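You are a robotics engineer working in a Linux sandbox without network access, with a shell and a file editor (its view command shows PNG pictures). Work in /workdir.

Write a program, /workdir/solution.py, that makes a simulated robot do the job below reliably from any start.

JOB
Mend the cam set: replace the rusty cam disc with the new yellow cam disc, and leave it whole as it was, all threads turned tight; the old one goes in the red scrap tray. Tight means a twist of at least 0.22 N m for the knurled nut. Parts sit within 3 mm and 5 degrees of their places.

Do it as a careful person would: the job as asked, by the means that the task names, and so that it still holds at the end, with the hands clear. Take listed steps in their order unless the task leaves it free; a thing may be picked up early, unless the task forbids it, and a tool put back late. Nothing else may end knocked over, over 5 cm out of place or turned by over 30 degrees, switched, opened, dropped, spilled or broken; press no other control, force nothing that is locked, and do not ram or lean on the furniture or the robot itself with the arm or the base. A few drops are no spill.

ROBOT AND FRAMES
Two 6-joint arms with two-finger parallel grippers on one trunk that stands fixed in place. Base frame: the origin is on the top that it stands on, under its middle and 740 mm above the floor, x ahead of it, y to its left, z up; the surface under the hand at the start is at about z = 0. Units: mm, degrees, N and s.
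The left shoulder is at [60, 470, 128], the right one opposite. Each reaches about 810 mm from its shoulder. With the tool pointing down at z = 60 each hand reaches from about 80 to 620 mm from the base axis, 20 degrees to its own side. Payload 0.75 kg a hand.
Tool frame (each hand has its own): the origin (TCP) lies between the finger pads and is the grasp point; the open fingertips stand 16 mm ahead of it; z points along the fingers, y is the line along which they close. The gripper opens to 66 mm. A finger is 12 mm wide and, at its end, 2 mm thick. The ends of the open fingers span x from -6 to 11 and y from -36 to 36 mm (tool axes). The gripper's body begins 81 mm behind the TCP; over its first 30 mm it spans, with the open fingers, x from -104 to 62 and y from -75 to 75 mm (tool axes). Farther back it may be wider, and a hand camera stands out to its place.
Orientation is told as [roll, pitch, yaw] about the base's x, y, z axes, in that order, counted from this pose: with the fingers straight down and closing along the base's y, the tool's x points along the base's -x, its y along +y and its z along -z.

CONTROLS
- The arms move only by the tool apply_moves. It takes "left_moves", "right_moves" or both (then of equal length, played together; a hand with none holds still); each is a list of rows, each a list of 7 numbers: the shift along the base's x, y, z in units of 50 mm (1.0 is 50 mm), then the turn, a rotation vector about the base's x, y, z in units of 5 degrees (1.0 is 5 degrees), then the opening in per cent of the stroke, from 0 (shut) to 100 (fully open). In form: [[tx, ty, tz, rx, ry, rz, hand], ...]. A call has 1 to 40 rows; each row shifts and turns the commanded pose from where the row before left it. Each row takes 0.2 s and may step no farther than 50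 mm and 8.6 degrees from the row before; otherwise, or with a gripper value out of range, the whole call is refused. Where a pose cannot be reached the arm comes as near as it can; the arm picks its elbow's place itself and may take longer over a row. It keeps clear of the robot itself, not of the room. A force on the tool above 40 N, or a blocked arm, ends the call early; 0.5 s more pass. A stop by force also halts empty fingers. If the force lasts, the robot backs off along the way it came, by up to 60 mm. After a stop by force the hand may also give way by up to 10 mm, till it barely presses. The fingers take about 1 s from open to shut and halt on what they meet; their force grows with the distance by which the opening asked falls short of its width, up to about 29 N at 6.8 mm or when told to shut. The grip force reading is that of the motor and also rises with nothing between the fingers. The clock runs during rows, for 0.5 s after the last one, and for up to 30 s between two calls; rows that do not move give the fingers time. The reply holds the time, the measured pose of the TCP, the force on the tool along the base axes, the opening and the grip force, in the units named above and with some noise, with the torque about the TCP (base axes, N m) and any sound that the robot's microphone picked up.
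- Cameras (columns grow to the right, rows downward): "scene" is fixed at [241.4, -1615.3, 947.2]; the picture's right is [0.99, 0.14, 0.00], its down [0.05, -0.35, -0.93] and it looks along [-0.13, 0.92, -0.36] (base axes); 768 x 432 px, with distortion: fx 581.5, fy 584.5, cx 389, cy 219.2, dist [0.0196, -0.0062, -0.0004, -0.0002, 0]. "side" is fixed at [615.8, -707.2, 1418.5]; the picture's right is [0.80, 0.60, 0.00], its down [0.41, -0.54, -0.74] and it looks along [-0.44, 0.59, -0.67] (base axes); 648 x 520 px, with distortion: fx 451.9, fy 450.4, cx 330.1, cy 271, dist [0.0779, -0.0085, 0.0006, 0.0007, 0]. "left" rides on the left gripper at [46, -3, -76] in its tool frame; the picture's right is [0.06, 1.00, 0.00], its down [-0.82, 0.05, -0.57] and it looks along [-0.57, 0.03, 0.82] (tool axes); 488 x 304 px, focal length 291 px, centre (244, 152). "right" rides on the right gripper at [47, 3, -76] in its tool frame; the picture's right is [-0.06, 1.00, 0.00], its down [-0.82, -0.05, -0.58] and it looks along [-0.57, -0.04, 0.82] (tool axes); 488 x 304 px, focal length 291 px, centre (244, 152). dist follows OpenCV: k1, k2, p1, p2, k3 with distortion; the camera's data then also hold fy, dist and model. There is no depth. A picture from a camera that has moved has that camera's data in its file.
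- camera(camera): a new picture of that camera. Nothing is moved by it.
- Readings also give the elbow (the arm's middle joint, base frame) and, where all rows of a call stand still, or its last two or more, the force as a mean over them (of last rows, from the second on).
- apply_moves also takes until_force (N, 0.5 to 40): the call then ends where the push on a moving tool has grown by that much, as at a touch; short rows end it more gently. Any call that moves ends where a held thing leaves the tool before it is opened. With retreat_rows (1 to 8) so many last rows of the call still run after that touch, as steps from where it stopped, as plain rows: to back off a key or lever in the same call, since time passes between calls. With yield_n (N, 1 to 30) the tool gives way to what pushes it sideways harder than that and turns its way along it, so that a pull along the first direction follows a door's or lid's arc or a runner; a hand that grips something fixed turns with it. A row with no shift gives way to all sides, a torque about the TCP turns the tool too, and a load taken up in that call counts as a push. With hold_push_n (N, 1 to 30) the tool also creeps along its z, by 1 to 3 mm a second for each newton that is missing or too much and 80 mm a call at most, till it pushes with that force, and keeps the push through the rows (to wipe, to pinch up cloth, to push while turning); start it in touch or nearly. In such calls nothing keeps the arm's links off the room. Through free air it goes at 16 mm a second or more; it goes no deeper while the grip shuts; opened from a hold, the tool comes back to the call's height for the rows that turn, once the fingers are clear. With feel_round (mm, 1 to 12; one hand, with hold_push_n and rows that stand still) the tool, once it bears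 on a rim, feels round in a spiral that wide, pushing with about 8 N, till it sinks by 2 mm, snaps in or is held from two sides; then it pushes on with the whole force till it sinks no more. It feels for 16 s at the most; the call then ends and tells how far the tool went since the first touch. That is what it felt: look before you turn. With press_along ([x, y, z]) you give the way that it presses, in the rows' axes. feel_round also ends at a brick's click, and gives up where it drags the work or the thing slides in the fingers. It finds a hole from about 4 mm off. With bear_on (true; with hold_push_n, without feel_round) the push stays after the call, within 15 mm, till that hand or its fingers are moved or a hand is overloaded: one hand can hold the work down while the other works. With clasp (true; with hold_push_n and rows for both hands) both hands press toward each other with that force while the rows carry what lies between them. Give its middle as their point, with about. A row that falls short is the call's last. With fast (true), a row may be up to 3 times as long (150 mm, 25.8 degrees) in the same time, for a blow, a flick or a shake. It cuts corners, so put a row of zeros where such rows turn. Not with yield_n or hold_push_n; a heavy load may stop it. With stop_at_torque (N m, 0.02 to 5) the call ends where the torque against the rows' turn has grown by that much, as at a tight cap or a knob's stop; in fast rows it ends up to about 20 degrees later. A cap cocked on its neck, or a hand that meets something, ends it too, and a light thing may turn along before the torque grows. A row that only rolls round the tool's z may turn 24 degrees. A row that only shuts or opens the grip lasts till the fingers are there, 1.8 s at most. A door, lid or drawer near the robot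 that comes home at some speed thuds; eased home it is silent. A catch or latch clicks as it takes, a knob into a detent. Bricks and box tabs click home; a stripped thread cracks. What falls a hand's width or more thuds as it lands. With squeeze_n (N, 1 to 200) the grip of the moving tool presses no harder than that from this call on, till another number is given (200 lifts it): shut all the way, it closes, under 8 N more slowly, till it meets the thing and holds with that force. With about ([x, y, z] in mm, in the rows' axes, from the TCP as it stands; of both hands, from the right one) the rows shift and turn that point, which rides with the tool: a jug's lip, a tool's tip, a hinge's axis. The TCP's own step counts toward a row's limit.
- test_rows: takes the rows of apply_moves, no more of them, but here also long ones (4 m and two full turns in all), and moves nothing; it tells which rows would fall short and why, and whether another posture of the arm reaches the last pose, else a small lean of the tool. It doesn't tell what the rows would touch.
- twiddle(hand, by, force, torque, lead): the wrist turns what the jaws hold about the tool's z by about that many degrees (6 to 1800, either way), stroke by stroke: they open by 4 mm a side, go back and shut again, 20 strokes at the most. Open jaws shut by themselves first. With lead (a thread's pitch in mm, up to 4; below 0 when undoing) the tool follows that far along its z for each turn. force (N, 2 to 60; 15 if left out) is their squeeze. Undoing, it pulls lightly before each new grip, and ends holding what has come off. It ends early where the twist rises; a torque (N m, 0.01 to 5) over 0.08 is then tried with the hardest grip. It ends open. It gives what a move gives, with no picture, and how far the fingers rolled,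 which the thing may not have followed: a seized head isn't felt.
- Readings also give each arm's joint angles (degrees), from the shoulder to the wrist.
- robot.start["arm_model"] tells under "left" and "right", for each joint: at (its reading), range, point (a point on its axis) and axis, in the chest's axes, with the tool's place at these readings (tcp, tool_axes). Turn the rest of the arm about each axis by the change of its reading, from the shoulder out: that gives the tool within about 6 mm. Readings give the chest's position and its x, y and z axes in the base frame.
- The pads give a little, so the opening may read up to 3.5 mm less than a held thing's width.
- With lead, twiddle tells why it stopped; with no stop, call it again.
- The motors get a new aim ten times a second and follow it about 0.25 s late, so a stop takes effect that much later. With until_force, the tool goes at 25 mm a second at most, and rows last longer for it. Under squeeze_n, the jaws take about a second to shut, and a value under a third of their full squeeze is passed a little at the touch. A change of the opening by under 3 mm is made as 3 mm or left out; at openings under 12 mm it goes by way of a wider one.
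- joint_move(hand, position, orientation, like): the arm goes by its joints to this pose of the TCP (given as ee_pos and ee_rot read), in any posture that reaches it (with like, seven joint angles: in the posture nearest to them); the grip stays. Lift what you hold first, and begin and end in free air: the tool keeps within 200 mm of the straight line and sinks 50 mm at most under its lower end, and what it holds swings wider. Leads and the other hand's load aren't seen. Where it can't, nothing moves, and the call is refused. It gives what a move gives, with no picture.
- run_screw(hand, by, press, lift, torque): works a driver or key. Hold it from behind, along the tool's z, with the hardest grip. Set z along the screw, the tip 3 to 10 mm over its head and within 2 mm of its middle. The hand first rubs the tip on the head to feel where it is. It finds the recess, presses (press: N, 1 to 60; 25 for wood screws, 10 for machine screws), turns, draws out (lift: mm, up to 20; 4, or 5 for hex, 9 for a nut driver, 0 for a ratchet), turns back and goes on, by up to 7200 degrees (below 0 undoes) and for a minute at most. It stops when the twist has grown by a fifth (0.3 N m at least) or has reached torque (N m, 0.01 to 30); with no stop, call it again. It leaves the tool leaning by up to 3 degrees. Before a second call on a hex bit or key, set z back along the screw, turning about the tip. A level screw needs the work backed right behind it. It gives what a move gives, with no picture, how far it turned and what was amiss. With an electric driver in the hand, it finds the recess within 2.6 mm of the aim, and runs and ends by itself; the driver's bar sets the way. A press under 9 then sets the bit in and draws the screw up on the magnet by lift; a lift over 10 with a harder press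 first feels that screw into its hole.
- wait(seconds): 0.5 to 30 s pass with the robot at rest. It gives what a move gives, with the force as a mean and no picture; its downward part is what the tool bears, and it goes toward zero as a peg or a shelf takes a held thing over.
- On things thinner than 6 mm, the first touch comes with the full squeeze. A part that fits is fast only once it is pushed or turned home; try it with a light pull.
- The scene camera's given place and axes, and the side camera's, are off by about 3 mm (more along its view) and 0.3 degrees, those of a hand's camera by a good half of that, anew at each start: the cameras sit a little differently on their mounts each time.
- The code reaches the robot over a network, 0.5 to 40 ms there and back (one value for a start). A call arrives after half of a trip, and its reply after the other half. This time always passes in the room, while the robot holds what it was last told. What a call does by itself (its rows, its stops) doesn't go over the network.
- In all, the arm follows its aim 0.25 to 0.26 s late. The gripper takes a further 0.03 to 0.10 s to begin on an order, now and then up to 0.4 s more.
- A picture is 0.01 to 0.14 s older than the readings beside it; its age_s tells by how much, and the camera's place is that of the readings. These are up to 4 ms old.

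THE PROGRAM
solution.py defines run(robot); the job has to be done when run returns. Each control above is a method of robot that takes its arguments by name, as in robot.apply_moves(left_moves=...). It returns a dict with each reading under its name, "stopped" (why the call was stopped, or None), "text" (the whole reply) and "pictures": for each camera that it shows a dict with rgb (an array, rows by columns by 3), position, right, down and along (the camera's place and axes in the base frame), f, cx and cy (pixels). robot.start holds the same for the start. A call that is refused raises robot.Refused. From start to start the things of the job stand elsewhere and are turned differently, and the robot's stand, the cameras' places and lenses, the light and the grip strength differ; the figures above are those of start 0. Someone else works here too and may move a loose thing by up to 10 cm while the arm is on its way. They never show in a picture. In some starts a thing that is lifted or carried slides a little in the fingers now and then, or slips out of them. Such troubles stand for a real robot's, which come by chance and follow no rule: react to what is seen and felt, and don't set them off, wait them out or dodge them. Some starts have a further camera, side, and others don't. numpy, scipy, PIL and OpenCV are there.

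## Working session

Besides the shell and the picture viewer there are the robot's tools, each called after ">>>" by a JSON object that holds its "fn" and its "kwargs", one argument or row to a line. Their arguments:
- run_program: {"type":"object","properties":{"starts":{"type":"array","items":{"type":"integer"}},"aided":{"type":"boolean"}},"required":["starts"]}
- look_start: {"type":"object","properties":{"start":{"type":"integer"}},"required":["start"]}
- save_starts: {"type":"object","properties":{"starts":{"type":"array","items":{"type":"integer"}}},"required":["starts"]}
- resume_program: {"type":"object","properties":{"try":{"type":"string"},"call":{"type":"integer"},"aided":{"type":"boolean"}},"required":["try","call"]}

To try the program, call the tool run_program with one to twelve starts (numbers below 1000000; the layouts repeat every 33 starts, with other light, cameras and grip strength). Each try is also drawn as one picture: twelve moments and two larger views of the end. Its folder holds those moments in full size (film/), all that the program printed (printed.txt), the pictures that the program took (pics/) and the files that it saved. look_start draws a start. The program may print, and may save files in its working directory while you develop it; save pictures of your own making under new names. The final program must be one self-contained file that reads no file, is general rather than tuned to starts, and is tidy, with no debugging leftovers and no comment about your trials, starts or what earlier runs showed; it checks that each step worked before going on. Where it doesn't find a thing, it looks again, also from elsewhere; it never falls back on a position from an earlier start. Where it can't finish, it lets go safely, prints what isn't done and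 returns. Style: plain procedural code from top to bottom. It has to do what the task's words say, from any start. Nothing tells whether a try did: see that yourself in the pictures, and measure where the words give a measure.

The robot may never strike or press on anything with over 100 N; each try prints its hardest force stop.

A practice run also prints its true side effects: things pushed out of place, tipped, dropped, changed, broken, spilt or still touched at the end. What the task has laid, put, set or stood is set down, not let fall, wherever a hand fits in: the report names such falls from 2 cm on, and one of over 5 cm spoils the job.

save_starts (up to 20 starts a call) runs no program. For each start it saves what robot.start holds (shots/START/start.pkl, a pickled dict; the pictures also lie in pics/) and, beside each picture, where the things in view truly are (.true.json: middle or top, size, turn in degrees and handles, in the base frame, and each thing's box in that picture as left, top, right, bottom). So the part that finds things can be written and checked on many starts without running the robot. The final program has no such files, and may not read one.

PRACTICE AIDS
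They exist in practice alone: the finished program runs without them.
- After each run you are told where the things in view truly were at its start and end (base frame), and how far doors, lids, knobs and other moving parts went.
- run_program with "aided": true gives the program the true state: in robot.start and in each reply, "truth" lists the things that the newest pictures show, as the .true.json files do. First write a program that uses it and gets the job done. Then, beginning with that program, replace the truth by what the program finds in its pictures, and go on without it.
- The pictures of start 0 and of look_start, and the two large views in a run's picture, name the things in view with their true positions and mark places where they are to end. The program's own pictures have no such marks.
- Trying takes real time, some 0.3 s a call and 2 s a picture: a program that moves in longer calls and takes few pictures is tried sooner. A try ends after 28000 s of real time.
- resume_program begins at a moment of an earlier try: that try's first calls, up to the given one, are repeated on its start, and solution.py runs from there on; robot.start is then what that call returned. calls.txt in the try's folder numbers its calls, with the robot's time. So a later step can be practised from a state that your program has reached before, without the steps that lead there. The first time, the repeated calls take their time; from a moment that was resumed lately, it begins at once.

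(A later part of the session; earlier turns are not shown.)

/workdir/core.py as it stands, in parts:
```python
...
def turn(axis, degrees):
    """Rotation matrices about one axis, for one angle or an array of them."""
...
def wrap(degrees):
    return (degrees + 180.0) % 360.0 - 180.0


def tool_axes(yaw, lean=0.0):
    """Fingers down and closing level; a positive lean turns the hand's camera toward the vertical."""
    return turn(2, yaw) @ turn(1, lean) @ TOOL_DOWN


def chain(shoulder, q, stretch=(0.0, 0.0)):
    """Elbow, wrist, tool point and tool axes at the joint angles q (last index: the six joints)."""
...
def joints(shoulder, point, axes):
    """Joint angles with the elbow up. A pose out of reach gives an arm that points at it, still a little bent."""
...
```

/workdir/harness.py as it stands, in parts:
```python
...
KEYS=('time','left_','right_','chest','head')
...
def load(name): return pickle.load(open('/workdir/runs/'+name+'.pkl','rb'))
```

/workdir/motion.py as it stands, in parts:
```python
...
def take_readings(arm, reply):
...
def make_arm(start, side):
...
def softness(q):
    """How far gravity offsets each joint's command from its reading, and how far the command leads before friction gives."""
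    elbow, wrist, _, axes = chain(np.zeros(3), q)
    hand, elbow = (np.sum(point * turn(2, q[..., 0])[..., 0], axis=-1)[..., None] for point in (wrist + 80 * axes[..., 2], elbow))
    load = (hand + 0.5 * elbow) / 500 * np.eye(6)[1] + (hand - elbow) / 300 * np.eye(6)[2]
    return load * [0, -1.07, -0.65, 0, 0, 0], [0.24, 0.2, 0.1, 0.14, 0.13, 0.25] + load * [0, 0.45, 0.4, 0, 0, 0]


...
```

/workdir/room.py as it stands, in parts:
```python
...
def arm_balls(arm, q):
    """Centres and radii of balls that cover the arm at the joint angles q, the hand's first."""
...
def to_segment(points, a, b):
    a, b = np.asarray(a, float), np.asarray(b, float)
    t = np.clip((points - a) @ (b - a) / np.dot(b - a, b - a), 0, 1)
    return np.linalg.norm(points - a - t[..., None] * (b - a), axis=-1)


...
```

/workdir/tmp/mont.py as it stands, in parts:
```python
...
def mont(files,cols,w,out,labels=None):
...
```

>>> {"fn": "run_program", "kwargs": {
  "starts": [153],
  "aided": true
}}

```text
start 153: the program ran to its end; ended at 3 s after 177 calls; force stops 0; side effects: none; picture: runs/032_start153/film.png
truly, at the start (base frame, mm): blue cam disc middle [131.0, -13.0, 34.0], turned 43.0 degrees; yellow cam disc middle [52.0, -100.0, 4.0], turned -110.0 degrees; green cam disc middle [138.0, -13.0, 70.0], turned 43.0 degrees; red cam disc middle [143.0, -14.0, 88.0], turned 43.0 degrees; thrust collar middle [138.0, -13.0, 96.0], turned 43.0 degrees; knurled nut middle [138.0, -13.0, 107.0], turned 43.0 degrees; rusty cam disc middle [143.0, -9.0, 52.0], turned 43.0 degrees; scrap top [328.0, 179.0, 4.0], turned 43.0 degrees; red scrap tray middle [328.0, 179.0, 15.0], turned 43.0 degrees
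truly, at the end (base frame, mm): blue cam disc middle [131.0, -13.0, 34.0], turned 43.0 degrees; yellow cam disc middle [52.0, -100.0, 4.0], turned -110.0 degrees; green cam disc middle [138.0, -13.0, 70.0], turned 43.0 degrees; red cam disc middle [143.0, -14.0, 88.0], turned 43.0 degrees; thrust collar middle [138.0, -13.0, 96.0], turned 43.0 degrees; knurled nut middle [138.0, -13.0, 107.0], turned 43.0 degrees; rusty cam disc middle [143.0, -9.0, 52.0], turned 43.0 degrees; scrap top [328.0, 179.0, 4.0], turned 43.0 degrees; red scrap tray middle [328.0, 179.0, 15.0], turned 43.0 degrees
(-90, 18, 5, "right hand would fall short: row 3 (row 3: the arm would meet the robot's body; short by 66.0 mm and 0.0 degrees; no clear posture reaches the last pose from here)") (-90, 18, 25, "right hand would fall short: row 3 (row 3: the arm would meet the robot's body; short by 67.0 mm and 0.0 degrees; no clear posture reaches the last pose from here)")
```

```bash
cd /workdir && python - <<'E'
import glob,os,sys
from harness import *
from job import *
np.set_printoptions(precision=1,suppress=True,linewidth=220)
for f in sorted(glob.glob('runs/0[23][580]_start*/trace.pkl')):
    run=f.split('/')[1]; T=load(run+'/trace')
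    for i,(n,name,kw,r,who) in enumerate(T[:-1]):
        if who[0]=='feel_down' and T[i+1][4][0]=='turn_about_shaft':
            side='left' if 'left_moves' in kw else 'right'
            r2=T[i+1][3]; rows=np.array(T[i+1][2][side+'_moves']); r0=T[i-1][3]
            x=[l for l in r['text'].split('\n') if not l.startswith(KEYS) and 'joints allow' not in l]
            print(run[4:],n,'z0 %.1f'%r0[side+'_ee_pos'][2],'rowsz',np.array(kw[side+'_moves'])[:,2]*50,'z %.1f -> %.1f'%(r[side+'_ee_pos'][2],r2[side+'_ee_pos'][2]),'cmd %.1f'%(rows[:,2].sum()*50),'Fz',r[side+'_contact_force'][2],r2[side+'_contact_force'][2],x[0][:22],x[0][-70:])
E
```

```text
start68 326 z0 132.5 rowsz [-11.1  -4.1  -4.1  -4.1] z 125.0 -> 124.3 cmd 6.1 Fz -5.2 -10.0 stopped in row 4 (righ ommanded pose now lies on the row's line, as far along as the tool got
start71 331 z0 135.0 rowsz [-13.6  -4.1  -4.1  -4.1] z 126.1 -> 125.1 cmd 8.1 Fz 0.4 -13.9 stopped in row 4 (righ ommanded pose now lies on the row's line, as far along as the tool got
start76 319 z0 132.3 rowsz [-12.8  -4.   -4.   -4. ] z 123.9 -> 123.4 cmd 6.5 Fz 3.8 -11.7 stopped in row 4 (righ ommanded pose now lies on the row's line, as far along as the tool got
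start78 485 z0 132.1 rowsz [-12.5  -4.8  -4.5  -4.2] z 123.7 -> 123.7 cmd 11.8 Fz -0.8 -15.7 stopped in row 3 (righ ommanded pose now lies on the row's line, as far along as the tool got
start79 352 z0 138.5 rowsz [-9.6 -5.  -4.5 -4.4] z 128.3 -> 128.4 cmd 9.7 Fz 3.1 -11.2 stopped in row 4 (righ ommanded pose now lies on the row's line, as far along as the tool got
start86 386 z0 141.5 rowsz [-10.9  -5.4  -5.4  -5.4] z 132.3 -> 135.3 cmd 11.2 Fz -6.0 -3.1 stopped in row 4 (righ ommanded pose now lies on the row's line, as far along as the tool got
start91 403 z0 135.6 rowsz [-10.5  -4.2  -4.2  -4.2] z 126.6 -> 126.4 cmd 10.3 Fz -4.5 -15.4 stopped in row 4 (left ommanded pose now lies on the row's line, as far along as the tool got
start92 398 z0 141.6 rowsz [-9.7 -4.4 -4.4 -4.4] z 131.1 -> 131.0 cmd 10.1 Fz -5.2 -13.2 stopped in row 4 (righ ommanded pose now lies on the row's line, as far along as the tool got
start93 361 z0 139.3 rowsz [-12.9  -4.2  -4.2  -4.2] z 129.3 -> 128.4 cmd 9.5 Fz -2.9 -14.5 stopped in row 4 (left ommanded pose now lies on the row's line, as far along as the tool got
start95 356 z0 137.9 rowsz [-12.8  -4.1  -4.1  -4.1] z 129.1 -> 139.9 cmd 10.7 Fz -4.8 0.0 stopped in row 4 (righ ommanded pose now lies on the row's line, as far along as the tool got
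start97 368 z0 139.7 rowsz [-12.2  -4.1  -4.1  -4.1] z 131.6 -> 131.3 cmd 8.3 Fz -3.7 -9.2 stopped in row 4 (righ ommanded pose now lies on the row's line, as far along as the tool got
start100 366 z0 136.6 rowsz [-13.9  -4.3  -4.3  -4.3] z 127.2 -> 127.0 cmd 6.0 Fz -1.8 -8.4 stopped in row 4 (righ ommanded pose now lies on the row's line, as far along as the tool got
start103 329 z0 133.1 rowsz [-7.4 -4.  -4.  -4. ] z 124.6 -> 124.2 cmd 5.4 Fz -2.3 -15.5 stopped in row 4 (righ ommanded pose now lies on the row's line, as far along as the tool got
start105 310 z0 138.1 rowsz [-14.4  -4.3  -4.3  -4.3] z 128.8 -> 128.3 cmd 6.4 Fz 3.9 -7.3 stopped in row 4 (righ ommanded pose now lies on the row's line, as far along as the tool got
start106 310 z0 140.0 rowsz [-13.9  -4.1  -4.1  -4.1] z 131.2 -> 130.4 cmd 5.9 Fz 1.9 -11.2 stopped in row 4 (righ ommanded pose now lies on the row's line, as far along as the tool got
start108 311 z0 133.5 rowsz [-10.2  -4.1  -4.1  -4.1] z 125.2 -> 124.2 cmd 5.4 Fz -3.9 -12.3 stopped in row 4 (righ ommanded pose now lies on the row's line, as far along as the tool got
start110 324 z0 143.1 rowsz [-10.8  -4.4  -4.4  -4.4] z 134.5 -> 133.8 cmd 4.4 Fz -3.4 -10.7 stopped in row 4 (righ ommanded pose now lies on the row's line, as far along as the tool got
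start114 323 z0 134.5 rowsz [-13.2  -4.2  -4.2  -4.2] z 124.6 -> 123.9 cmd 6.2 Fz -1.0 -10.5 stopped in row 4 (righ ommanded pose now lies on the row's line, as far along as the tool got
start115 344 z0 133.3 rowsz [-10.8  -4.1  -4.1  -4.1] z 125.7 -> 124.8 cmd 6.3 Fz -4.9 -10.0 stopped in row 4 (righ ommanded pose now lies on the row's line, as far along as the tool got
start116 333 z0 136.0 rowsz [-10.6  -4.   -4.   -4. ] z 128.8 -> 133.2 cmd 4.8 Fz -1.9 -1.5 stopped in row 4 (righ ommanded pose now lies on the row's line, as far along as the tool got
start117 365 z0 138.9 rowsz [-10.5  -4.4  -4.4  -4.4] z 128.2 -> 127.3 cmd 6.4 Fz 2.7 -16.4 stopped in row 4 (righ ommanded pose now lies on the row's line, as far along as the tool got
start118 329 z0 136.5 rowsz [-14.   -4.1  -4.1  -4.1] z 127.1 -> 127.4 cmd 10.5 Fz -1.7 -14.1 stopped in row 4 (righ ommanded pose now lies on the row's line, as far along as the tool got
start129 357 z0 135.5 rowsz [-11.1  -4.   -4.   -4. ] z 126.9 -> 126.6 cmd 11.1 Fz -4.8 -12.5 stopped in row 4 (righ ommanded pose now lies on the row's line, as far along as the tool got
start135 309 z0 132.7 rowsz [-9.6 -4.2 -4.2 -4.2] z 123.7 -> 123.2 cmd 5.3 Fz 2.9 -13.2 stopped in row 4 (righ ommanded pose now lies on the row's line, as far along as the tool got
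start153 347 z0 136.4 rowsz [-9.9 -4.5 -4.3 -4.3] z 127.4 -> 127.4 cmd 10.2 Fz -4.1 -8.6 stopped in row 4 (righ ommanded pose now lies on the row's line, as far along as the tool got
start160 358 z0 135.1 rowsz [-9.  -5.2 -5.2 -5.1] z 125.0 -> 129.7 cmd 12.1 Fz -5.1 -2.8 stopped in row 4 (righ ommanded pose now lies on the row's line, as far along as the tool gotTraceback (most recent call last):
  File "<stdin>", line 12, in <module>
IndexError: list index out of range
```

```bash
cd /workdir && cat > tmp/guard.py <<'E'
import pickle,re,sys; sys.path.insert(0,'/workdir')
from job import *
out=pickle.load(open('runs/032_start153/guard.pkl','rb'))
st=pickle.load(open('shots/21/start.pkl','rb')); arm=make_arm(st,'right')
last=None
for b,z,yaw,t in out:
    m=re.search(r"row 3: ([^;]*); short by ([\d.]+)",t)
    if (b,z)!=last: print('\n',b,z,end=': '); last=(b,z)
    if 'row 1' in t or 'row 2' in t or not m or 'body' not in m[1]: print(yaw,'?',end=' | '); continue
    r=40+float(m[2]); p=turn(2,b)[:,0]*r+z*UP; q=joints(arm['shoulder'],p,tool_axes(yaw)); c,rad=arm_balls(arm,q)
    g=np.min([to_segment(c,a,bb)-rr for a,bb,rr in TRUNK],axis=0)-8-rad; k=np.argmin(g[2:])+2
    print(f'{wrap(yaw-b):.0f}: r{r:.0f} c{g[k]:.0f}',end=' | ')
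E
python tmp/guard.py
```

```text
 -135 18: -75 ? | -55 ? | 100: r107 c-8 | 120: r107 c-0 | 140: r93 c-4 | 160: r108 c-21 | -180: r144 c-5 | -160: r141 c-1 | -140: r101 c-5 | -120: r107 c-0 | -100: r108 c-7 | -80: r109 c-6 | -60: r107 c-0 | -40: r93 c-0 | -20: r78 c-21 | 0: r88 c-18 | 
 -90 18: -75 ? | 35: r83 c-8 | 55: r101 c-3 | 75: r108 c-6 | 95: r106 c-10 | 115: r107 c-3 | 135: r96 c-1 | 155: r76 c-25 | 175: r131 c-15 | -165: r131 c-10 | -145: r98 c-11 | -125: r104 c-0 | -105: r108 c-6 | -85: r105 c-11 | -65: r107 c-3 | -45: r95 c-2 | 
 -90 55: -75 ? | 35: r74 c-8 | 55: r85 c-10 | 75: r89 c-17 | 95: r92 c-17 | 115: r92 c-10 | 135: r80 c-9 | 155: r61 c-9 | 175: r122 c-10 | -165: r130 c-9 | -145: r113 c-8 | -125: r84 c-11 | -105: r91 c-16 | -85: r92 c-17 | -65: r91 c-11 | -45: r81 c-8 | 
 -90 120: -75 ? | 35: r70 c-11 | 55: r59 c-13 | 75: r77 c-4 | 95: r85 c-6 | 115: r86 c-10 | 135: r85 c-6 | 155: r67 c-10 | 175: r52 c-8 | -165: r125 c-8 | -145: r120 c-7 | -125: r88 c-13 | -105: r74 c-5 | -85: r87 c-4 | -65: r86 c-10 | -45: r81 c-10 | 
 -45 18: -30: r78 c-15 | -10: r86 c-18 | 10: r88 c-16 | 30: r84 c-10 | 50: r101 c0 | 70: r108 c-4 | 90: r105 c-11 | 110: r108 c-4 | 130: r101 c0 | 150: r81 c-19 | 170: r121 c-21 | -170: r124 c-19 | -150: r91 c-17 | -130: r101 c0 | -110: r110 c-2 | -90: r106 c-10 | 
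 -45 55: -30: r69 c-6 | -10: r62 c-15 | 10: r68 c-14 | 30: r75 c-1 | 50: r87 c-5 | 70: r92 c-13 | 90: r89 c-20 | 110: r92 c-13 | 130: r81 c-9 | 150: r64 c-7 | 170: r107 c-10 | -170: r114 c-12 | -150: r97 c-10 | -130: r83 c-8 | -110: r92 c-13 | -90: r89 c-20 | 
 -45 120: -30: r45 c-7 | -55 ? | 10: r52 c-8 | 30: r50 c-9 | 50: r43 c-18 | 70: r64 c-14 | 90: r66 c-15 | 110: r68 c-8 | 130: r63 c-3 | 105 ? | 170: r58 c-12 | -170: r97 c-10 | -150: r91 c-7 | -130: r49 c-16 | -110: r62 c-13 | -90: r70 c-11 | 
 0 18: -75: r112 c-2 | -55: r104 c-0 | -35: r84 c-7 | -15: r87 c-16 | 5: r87 c-18 | 25: r82 c-15 | 45: r99 c2 | 65: r110 c0 | 85: r107 c-9 | 105: r111 c-3 | 125: r105 c1 | 145: r86 c-13 | 165: r119 c-19 | -175: r121 c-23 | -155: r87 c-24 | -135: r101 c3 | 
 0 55: -75: r95 c-12 | -55: r88 c-7 | -35: r75 c-4 | -15: r67 c-9 | 5: r69 c-10 | 25: r73 c1 | 45: r85 c-2 | 65: r92 c-10 | 85: r92 c-17 | 105: r95 c-12 | 125: r86 c-9 | 145: r68 c-8 | 165: r107 c-8 | -175: r110 c-11 | -155: r74 c-18 | -135: r82 c-5 | 
 0 120: -75: r63 c-16 | -55: r53 c-15 | -35 ? | -15: r44 c-8 | 5: r46 c-9 | 25 ? | 45: r46 c-14 | 65: r61 c-14 | 85: r61 c-19 | 105: r64 c-13 | 125: r50 c-14 | 145 ? | 165: r86 c-5 | -175: r88 c-9 | -155: r53 c-16 | -135: r44 c-12 | 
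 30 18: -105: r113 c-1 | -85: r111 c-5 | -65: r113 c3 | -45: r99 c2 | -25: r84 c-13 | -5: r92 c-14 | 15: r88 c-15 | 35: r92 c-0 | 55: r109 c5 | 75: r113 c-1 | 95: r111 c-5 | 115: r111 c1 | 135: r100 c3 | 155: r110 c-14 | 175: r126 c-19 | -165: r116 c-21 | 
```

```bash
cd /workdir
cat > tmp/stopcmd.py <<'E'
import glob,os,sys; sys.path.insert(0,'/workdir')
from harness import *
from job import *
np.set_printoptions(precision=1,suppress=True,linewidth=220)
D=[]
def rd(r,side):
    a={'side':side,'shoulder':np.array([60,470. if side=='left' else -470.,128])}; take_readings(a,r); return a
def cmd_after(r0,r1,side):
    a0,a1=rd(r0,side),rd(r1,side); sag,slack=softness(a1['q']); return chain(a1['shoulder'],a1['q']+sag+slack*np.clip((a1['q']-a0['q'])/.3,-1,1))[2]
for f in sorted(glob.glob('runs/0[23][580]_start*/trace.pkl')):
    run=f.split('/')[1]; T=load(run+'/trace')
    for i,(n,name,kw,r,who) in enumerate(T[:-3]):
        if who[0]=='feel_down' and r['stopped'] and T[i+1][4][0]=='set_fingers' and T[i+2][4][0]=='rise' and T[i-1][4][0]!='feel_down':
            side='left' if 'left_moves' in kw else 'right'
            rows=np.array(T[i+2][2][side+'_moves']); c=cmd_after(T[i+1][3],T[i+2][3],side)-rows[:,:3].sum(0)*50
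            a=rd(r,side); sag,slack=softness(a['q']); s=chain(a['shoulder'],a['q']+sag)[2]-a['read'][0]
            R=np.array(kw[side+'_moves'])[:,:3]*50; a0=rd(T[i-1][3],side)
            lead=chain(a['shoulder'],a['q']+sag+slack*np.clip((a['q']-a0['q'])/.3,-1,1))[2]-a['read'][0]
            off0=lead-(R[0]-R[1])   # command minus reading at call start
            D.append(np.r_[c-a['read'][0],s,off0,"row's line" in r['text'],r[side+'_contact_force'][2],rd(T[i+1][3],side)['read'][0][2]-a['read'][0][2],a['read'][0][2]])
D=np.array(D); print(len(D)); 
for flag in (1,0):
    d=D[D[:,9]==flag]
    if len(d)==0: continue
    print('line' if flag else 'measured',len(d),'cmd-read',d[:,:3].mean(0),d[:,:3].std(0),'sag',d[:,3:6].mean(0),'off0',d[:,6:9].mean(0),d[:,6:9].std(0))
    for nm,h in (('sag',d[:,3:6]),('off0',d[:,6:9])): print(nm,(d[:,:3]-h).mean(0),(d[:,:3]-h).std(0))
    A=np.c_[d[:,5],d[:,8],np.ones(len(d))]; x=np.linalg.lstsq(A,d[:,2],rcond=None)[0]; print('z fit',x.round(2).tolist(),(A@x-d[:,2]).std())
    print(d[::14])
E
python tmp/stopcmd.py; grep -h "stopped\|halted" runs/030_start160/log.txt | head -3; python - <<'E'
import sys; sys.path.insert(0,'/workdir')
from harness import *
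T=load('030_start160/trace')
for n,name,kw,r,who in T:
    if n in(358,442,443) or (r['stopped'] and 'stop_at_torque' in kw): print(n,r['stopped'])
E
```

```text
402
line 402 cmd-read [1.1 1.6 8.9] [1.4 2.2 2.8] sag [ 1.7  2.9 10.4] off0 [1.1 2.  7.9] [1.5 2.4 4.2]
sag [-0.6 -1.3 -1.5] [1.4 1.9 0.9]
off0 [-0.  -0.4  1. ] [1.5 1.8 3.5]
z fit [0.84, 0.02, -0.01] 0.7811783108253865
[[ -0.1   3.9   8.7   2.5   4.7  10.1   0.4   2.    3.5   1.    2.6   0.   17.6]
 [ -1.3   1.    6.1  -0.4   4.8   6.2  -1.5   2.6   2.6   1.    0.1   0.1  18.5]
 [  1.5   1.4   6.8   2.4   4.7   9.1   1.3   1.5   3.7   1.    1.4   0.3  18.3]
 [  2.7  -1.8   4.8  -0.1  -4.6   5.4  -0.   -2.2   6.3   1.    1.2  -0.1  22. ]
 [  1.1   2.7  11.6   1.9   2.7  14.9   0.3   1.4  11.5   1.   -3.4   1.2  99.1]
 [ -0.    3.3  11.4   0.7   3.5  13.3   0.8   2.5  13.2   1.    2.7   0.   93.8]
 [  2.3   1.3  14.1   1.9   3.4  15.5   1.    3.   15.7   1.   -3.1   0.2  78.8]
 [ -1.2  -5.8  10.8  -2.4  -4.9  11.6  -0.9  -3.7  15.    1.   -0.2   0.1  20.2]
 [  3.1   1.3  11.3   5.5   1.3  13.9   4.9  -0.8   8.    1.    2.5   0.   17.7]
 [  0.3  -3.7   5.3   1.4  -4.5   6.1  -0.6  -3.1   6.9   1.    0.4   0.1  19.3]
 [  1.9   4.3   7.8   3.6   3.9   9.9   2.1   1.9   4.1   1.    3.6   0.   21.2]
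 [  0.7  -1.8   7.1   0.1  -5.    8.    0.4  -1.7   2.5   1.    2.6   0.   24.7]
 [  3.7   3.3  15.9   1.8   5.1  17.5   1.    5.5  12.2   1.    2.6   0.   21.2]
 [  3.1   3.5  12.9   2.    5.3  14.3   3.7   6.3  10.3   1.    4.1   0.   17.6]
 [ -1.2   2.8   7.    0.5   3.4   7.8  -0.2   3.1  11.2   1.   -3.1   0.  109.6]
 [ -0.8   1.    7.9   0.4   3.6   9.    0.2   0.8   6.9   1.   -3.5  -0.2 103.4]
 [  0.1   1.5   7.1   0.4   3.8   8.7  -0.2   3.    8.7   1.   -0.9  -0.2  96.9]
 [ -0.    1.6   7.9   0.    4.    8.5   0.2   4.    8.8   1.   -0.7  -0.3  83.4]
 [  1.7   1.1   6.2   0.6   3.9   8.5   0.1   1.5   2.7   1.   -1.7  -0.2  82.6]
 [  1.9   3.1   8.2   0.5   4.    8.1  -0.6   2.5   4.1   1.   -2.3   0.   80.9]
 [  0.5   3.4   8.6   0.3   4.   10.    0.8   3.1  14.6   1.    1.    0.4  83.3]
 [  0.6   5.6   7.8   0.6   4.1   9.3   0.9   5.1  11.2   1.    2.4   0.   74.3]
 [  0.9   2.2   7.9   0.6   4.2   8.8  -0.1   1.5   2.8   1.   -2.2   0.   67.2]
 [  4.2   1.3   8.4   3.6   3.8   8.5   2.8   1.6   9.3   1.    1.6   0.   16.3]
 [  1.4   0.4   9.9   5.4   0.8  11.1   5.5  -0.3  14.2   1.   -0.9   0.2  17. ]
 [ -0.7   3.6  11.3   1.    5.5  13.1   2.8   6.6   9.5   1.   -1.1  -0.1  17.2]
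 [  0.1   2.    6.6  -1.5   4.7   7.   -3.4   6.1   5.6   1.    1.5  -0.2  17.6]
 [  0.3   2.6  13.5   2.3   3.6  14.8   2.9   3.6  16.    1.    2.4   1.3  63.9]
 [ -0.7   3.6   7.    3.1   4.2   8.8  -0.1   1.9   3.1   1.    2.3   0.   18.5]]
358 stopped in row 4 (right hand): the force on the tool changed by as much as was asked; the commanded pose now lies on the row's line, as far along as the tool got
442 stopped in row 2 (right hand): the force on the tool changed by as much as was asked; the commanded pose now lies on the row's line, as far along as the tool got
443 None
541 stopped in row 14 (right hand): the torque grew by the amount asked; the commanded pose is now the measured one
```

```bash
cd /workdir && python - <<'E'
import glob,os,sys; sys.path.insert(0,'/workdir')
from harness import *
from job import *
np.set_printoptions(precision=1,suppress=True,linewidth=220)
def rd(r,side):
    a={'side':side,'shoulder':np.array([60,470. if side=='left' else -470.,128])}; take_readings(a,r); return a
def cmd_after(r0,r1,side):
    a0,a1=rd(r0,side),rd(r1,side); sag,slack=softness(a1['q']); return chain(a1['shoulder'],a1['q']+sag+slack*np.clip((a1['q']-a0['q'])/.3,-1,1))[2]
rises=[];D=[]
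for f in sorted(glob.glob('runs/0[23][580]_start*/trace.pkl')):
    run=f.split('/')[1]; T=load(run+'/trace')
    for i,(n,name,kw,r,who) in enumerate(T[:-4]):
        side='left' if 'left_moves' in kw else 'right'
        if who[0]=='comes_off': rises.append(round(r[side+'_ee_pos'][2]-T[i-1][3][side+'_ee_pos'][2],1))
        if r['stopped'] and 'measured' in r['stopped']:
            j=next((j for j in (i+1,i+2,i+3) if T[j][4][0]=='rise' and side+'_moves' in T[j][2]),None)
            if j:
                c=cmd_after(T[j-1][3],T[j][3],side)-np.array(T[j][2][side+'_moves'])[:,:3].sum(0)*50; a=rd(r,side); s=chain(a['shoulder'],a['q']+softness(a['q'])[0])[2]-a['read'][0]
                D.append(np.r_[c-a['read'][0],s,'torque' in r['stopped']])
print(rises); D=np.array(D)
for fl in (0,1):
    d=D[D[:,6]==fl]; print(fl,len(d),d[:,:3].mean(0),d[:,3:6].mean(0),(d[:,:3]-d[:,3:6]).std(0))
E
python - <<'E'
import json,glob
for f in sorted(glob.glob('/workdir/runs/029_start164/pics/*.json'))[38:]:
    d=json.load(open(f)); p=d['position']; a=d['along']; t=-p[2]/a[2]
    print(f.split('/')[-1][:-5],[round(x) for x in p],'->',round(p[0]+t*a[0]),round(p[1]+t*a[1]),end=' | ')
E
cat tmp/mont.py
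```

```text
[12.3, 12.8, 14.5, 15.2, 15.8, 12.4, 12.9, 13.2, 14.8, 13.5, 11.9, 9.2, 12.3, 12.4, 11.2, 15.1]
0 8 [1.  2.2 9.7] [ 1.1  2.1 11.2] [0.5 0.8 1. ]
1 27 [0.8 1.7 9.6] [ 0.7  2.5 11.2] [0.6 0.6 1.1]
321_right [292, -39, 141] -> 200 -23 | 332_right [157, -71, 222] -> 38 -155 | 342_right [170, -50, 261] -> 42 -159 | 345_right [267, -156, 138] -> 194 -211 | 359_right [139, -54, 223] -> 80 -193 | 370_right [310, -82, 144] -> 235 -138 | 382_right [153, -66, 224] -> 55 -176 | 401_right [178, -3, 298] -> 67 -168 | 404_right [140, 65, 110] -> -49 -33 | 407_right [349, -22, 295] -> 194 -155 | 410_right [251, -62, 300] -> 183 124 | 414_right [153, 26, 107] -> -45 -17 | 417_right [150, 1, 297] -> -30 81 | 420_right [147, 26, 117] -> -71 -18 | 423_right [79, -70, 296] -> -114 -96 | 426_right [-44, -116, 132] -> -187 -65 | 429_right [141, -173, 297] -> -37 -254 | 432_right [276, -152, 296] -> 126 -287 | 436_right [26, -60, 156] -> 100 -86 | 439_right [8, -107, 298] -> 191 -229 | 442_right [153, -79, 154] -> 233 -90 | 445_right [18, -55, 291] -> 195 74 | 448_right [222, -117, 156] -> 127 -81 | 451_right [382, -143, 293] -> 193 -178 | 454_right [305, -91, 295] -> 287 105 | 458_right [23, -189, 301] -> -159 -106 | 461_right [-29, -161, 76] -> 121 341 | 464_right [-60, -165, 75] -> 85 334 | 467_right [-90, -210, 210] -> -56 280 | 470_right [146, 43, 139] -> -8 53 | 473_right [381, -316, 296] -> 182 -359 | 476_right [23, -316, 298] -> -172 -337 | 480_right [-63, -194, 135] -> -210 -140 | 484_left [213, 285, 255] -> 299 139 | 487_left [182, 183, 194] -> 312 223 | 490_left [294, 263, 195] -> 227 151 | 493_left [231, 254, 159] -> 284 164 | 496_left [195, 283, 292] -> 335 152 | 501_right [374, -237, 291] -> 544 -122 | 504_right [368, -134, 258] -> 553 113 | 507_right [-256, -262, 298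] -> -226 -29 | 510_right [-67, -153, 136] -> -217 -98 | 513_right [373, -424, 291] -> 534 -314 | 517_left [375, 286, 297] -> 518 148 | 520_left [116, 484, 298] -> 58 293 | 524_left [51, 269, 152] -> 51 169 | 527_left [-12, 233, 131] -> 77 206 | 541_left [154, -14, 139] -> 248 22 | 545_right [198, 62, 134] -> 227 -31 | 559_right [154, -60, 226] -> 56 -170 | 604_right [67, -105, 269] -> 278 -78 | 608_right [169, -123, 272] -> 27 -15 | 624_left [72, 256, 263] -> 164 107 | 628_right [299, -68, 130] -> 368 -139 | 641_right [172, 87, 139] -> 193 -8 | 645_left [162, 89, 132] -> 185 7 | 660_left [34, 178, 265] -> 224 185 | import cv2,numpy as np,sys
def mont(files,cols,w,out,labels=None):
    ims=[]
    for i,f in enumerate(files):
        a=cv2.imread(f) if isinstance(f,str) else f.copy()
        a=cv2.resize(a,(w,int(a.shape[0]*w/a.shape[1])),interpolation=cv2.INTER_AREA if w<a.shape[1] else cv2.INTER_CUBIC)
        cv2.putText(a,str(labels[i]) if labels else str(i),(3,16),0,0.55,(0,255,255),2)
        ims.append(a)
    h=max(a.shape[0] for a in ims)
    ims=[np.pad(a,((0,h-a.shape[0]),(0,0),(0,0))) for a in ims]
    while len(ims)%cols: ims.append(np.zeros_like(ims[0]))
    cv2.imwrite(out,np.vstack([np.hstack(ims[i:i+cols]) for i in range(0,len(ims),cols)]))
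```

```bash
cd /workdir && python - <<'E'
import sys; sys.path.insert(0,'tmp')
from mont import mont
L=['401_right','410_right','520_left','524_left','527_left','541_left']
mont([f'runs/029_start164/pics/{x}.png' for x in L],3,400,'tmp/o.png',L)
E
```

```text
(no output)
```

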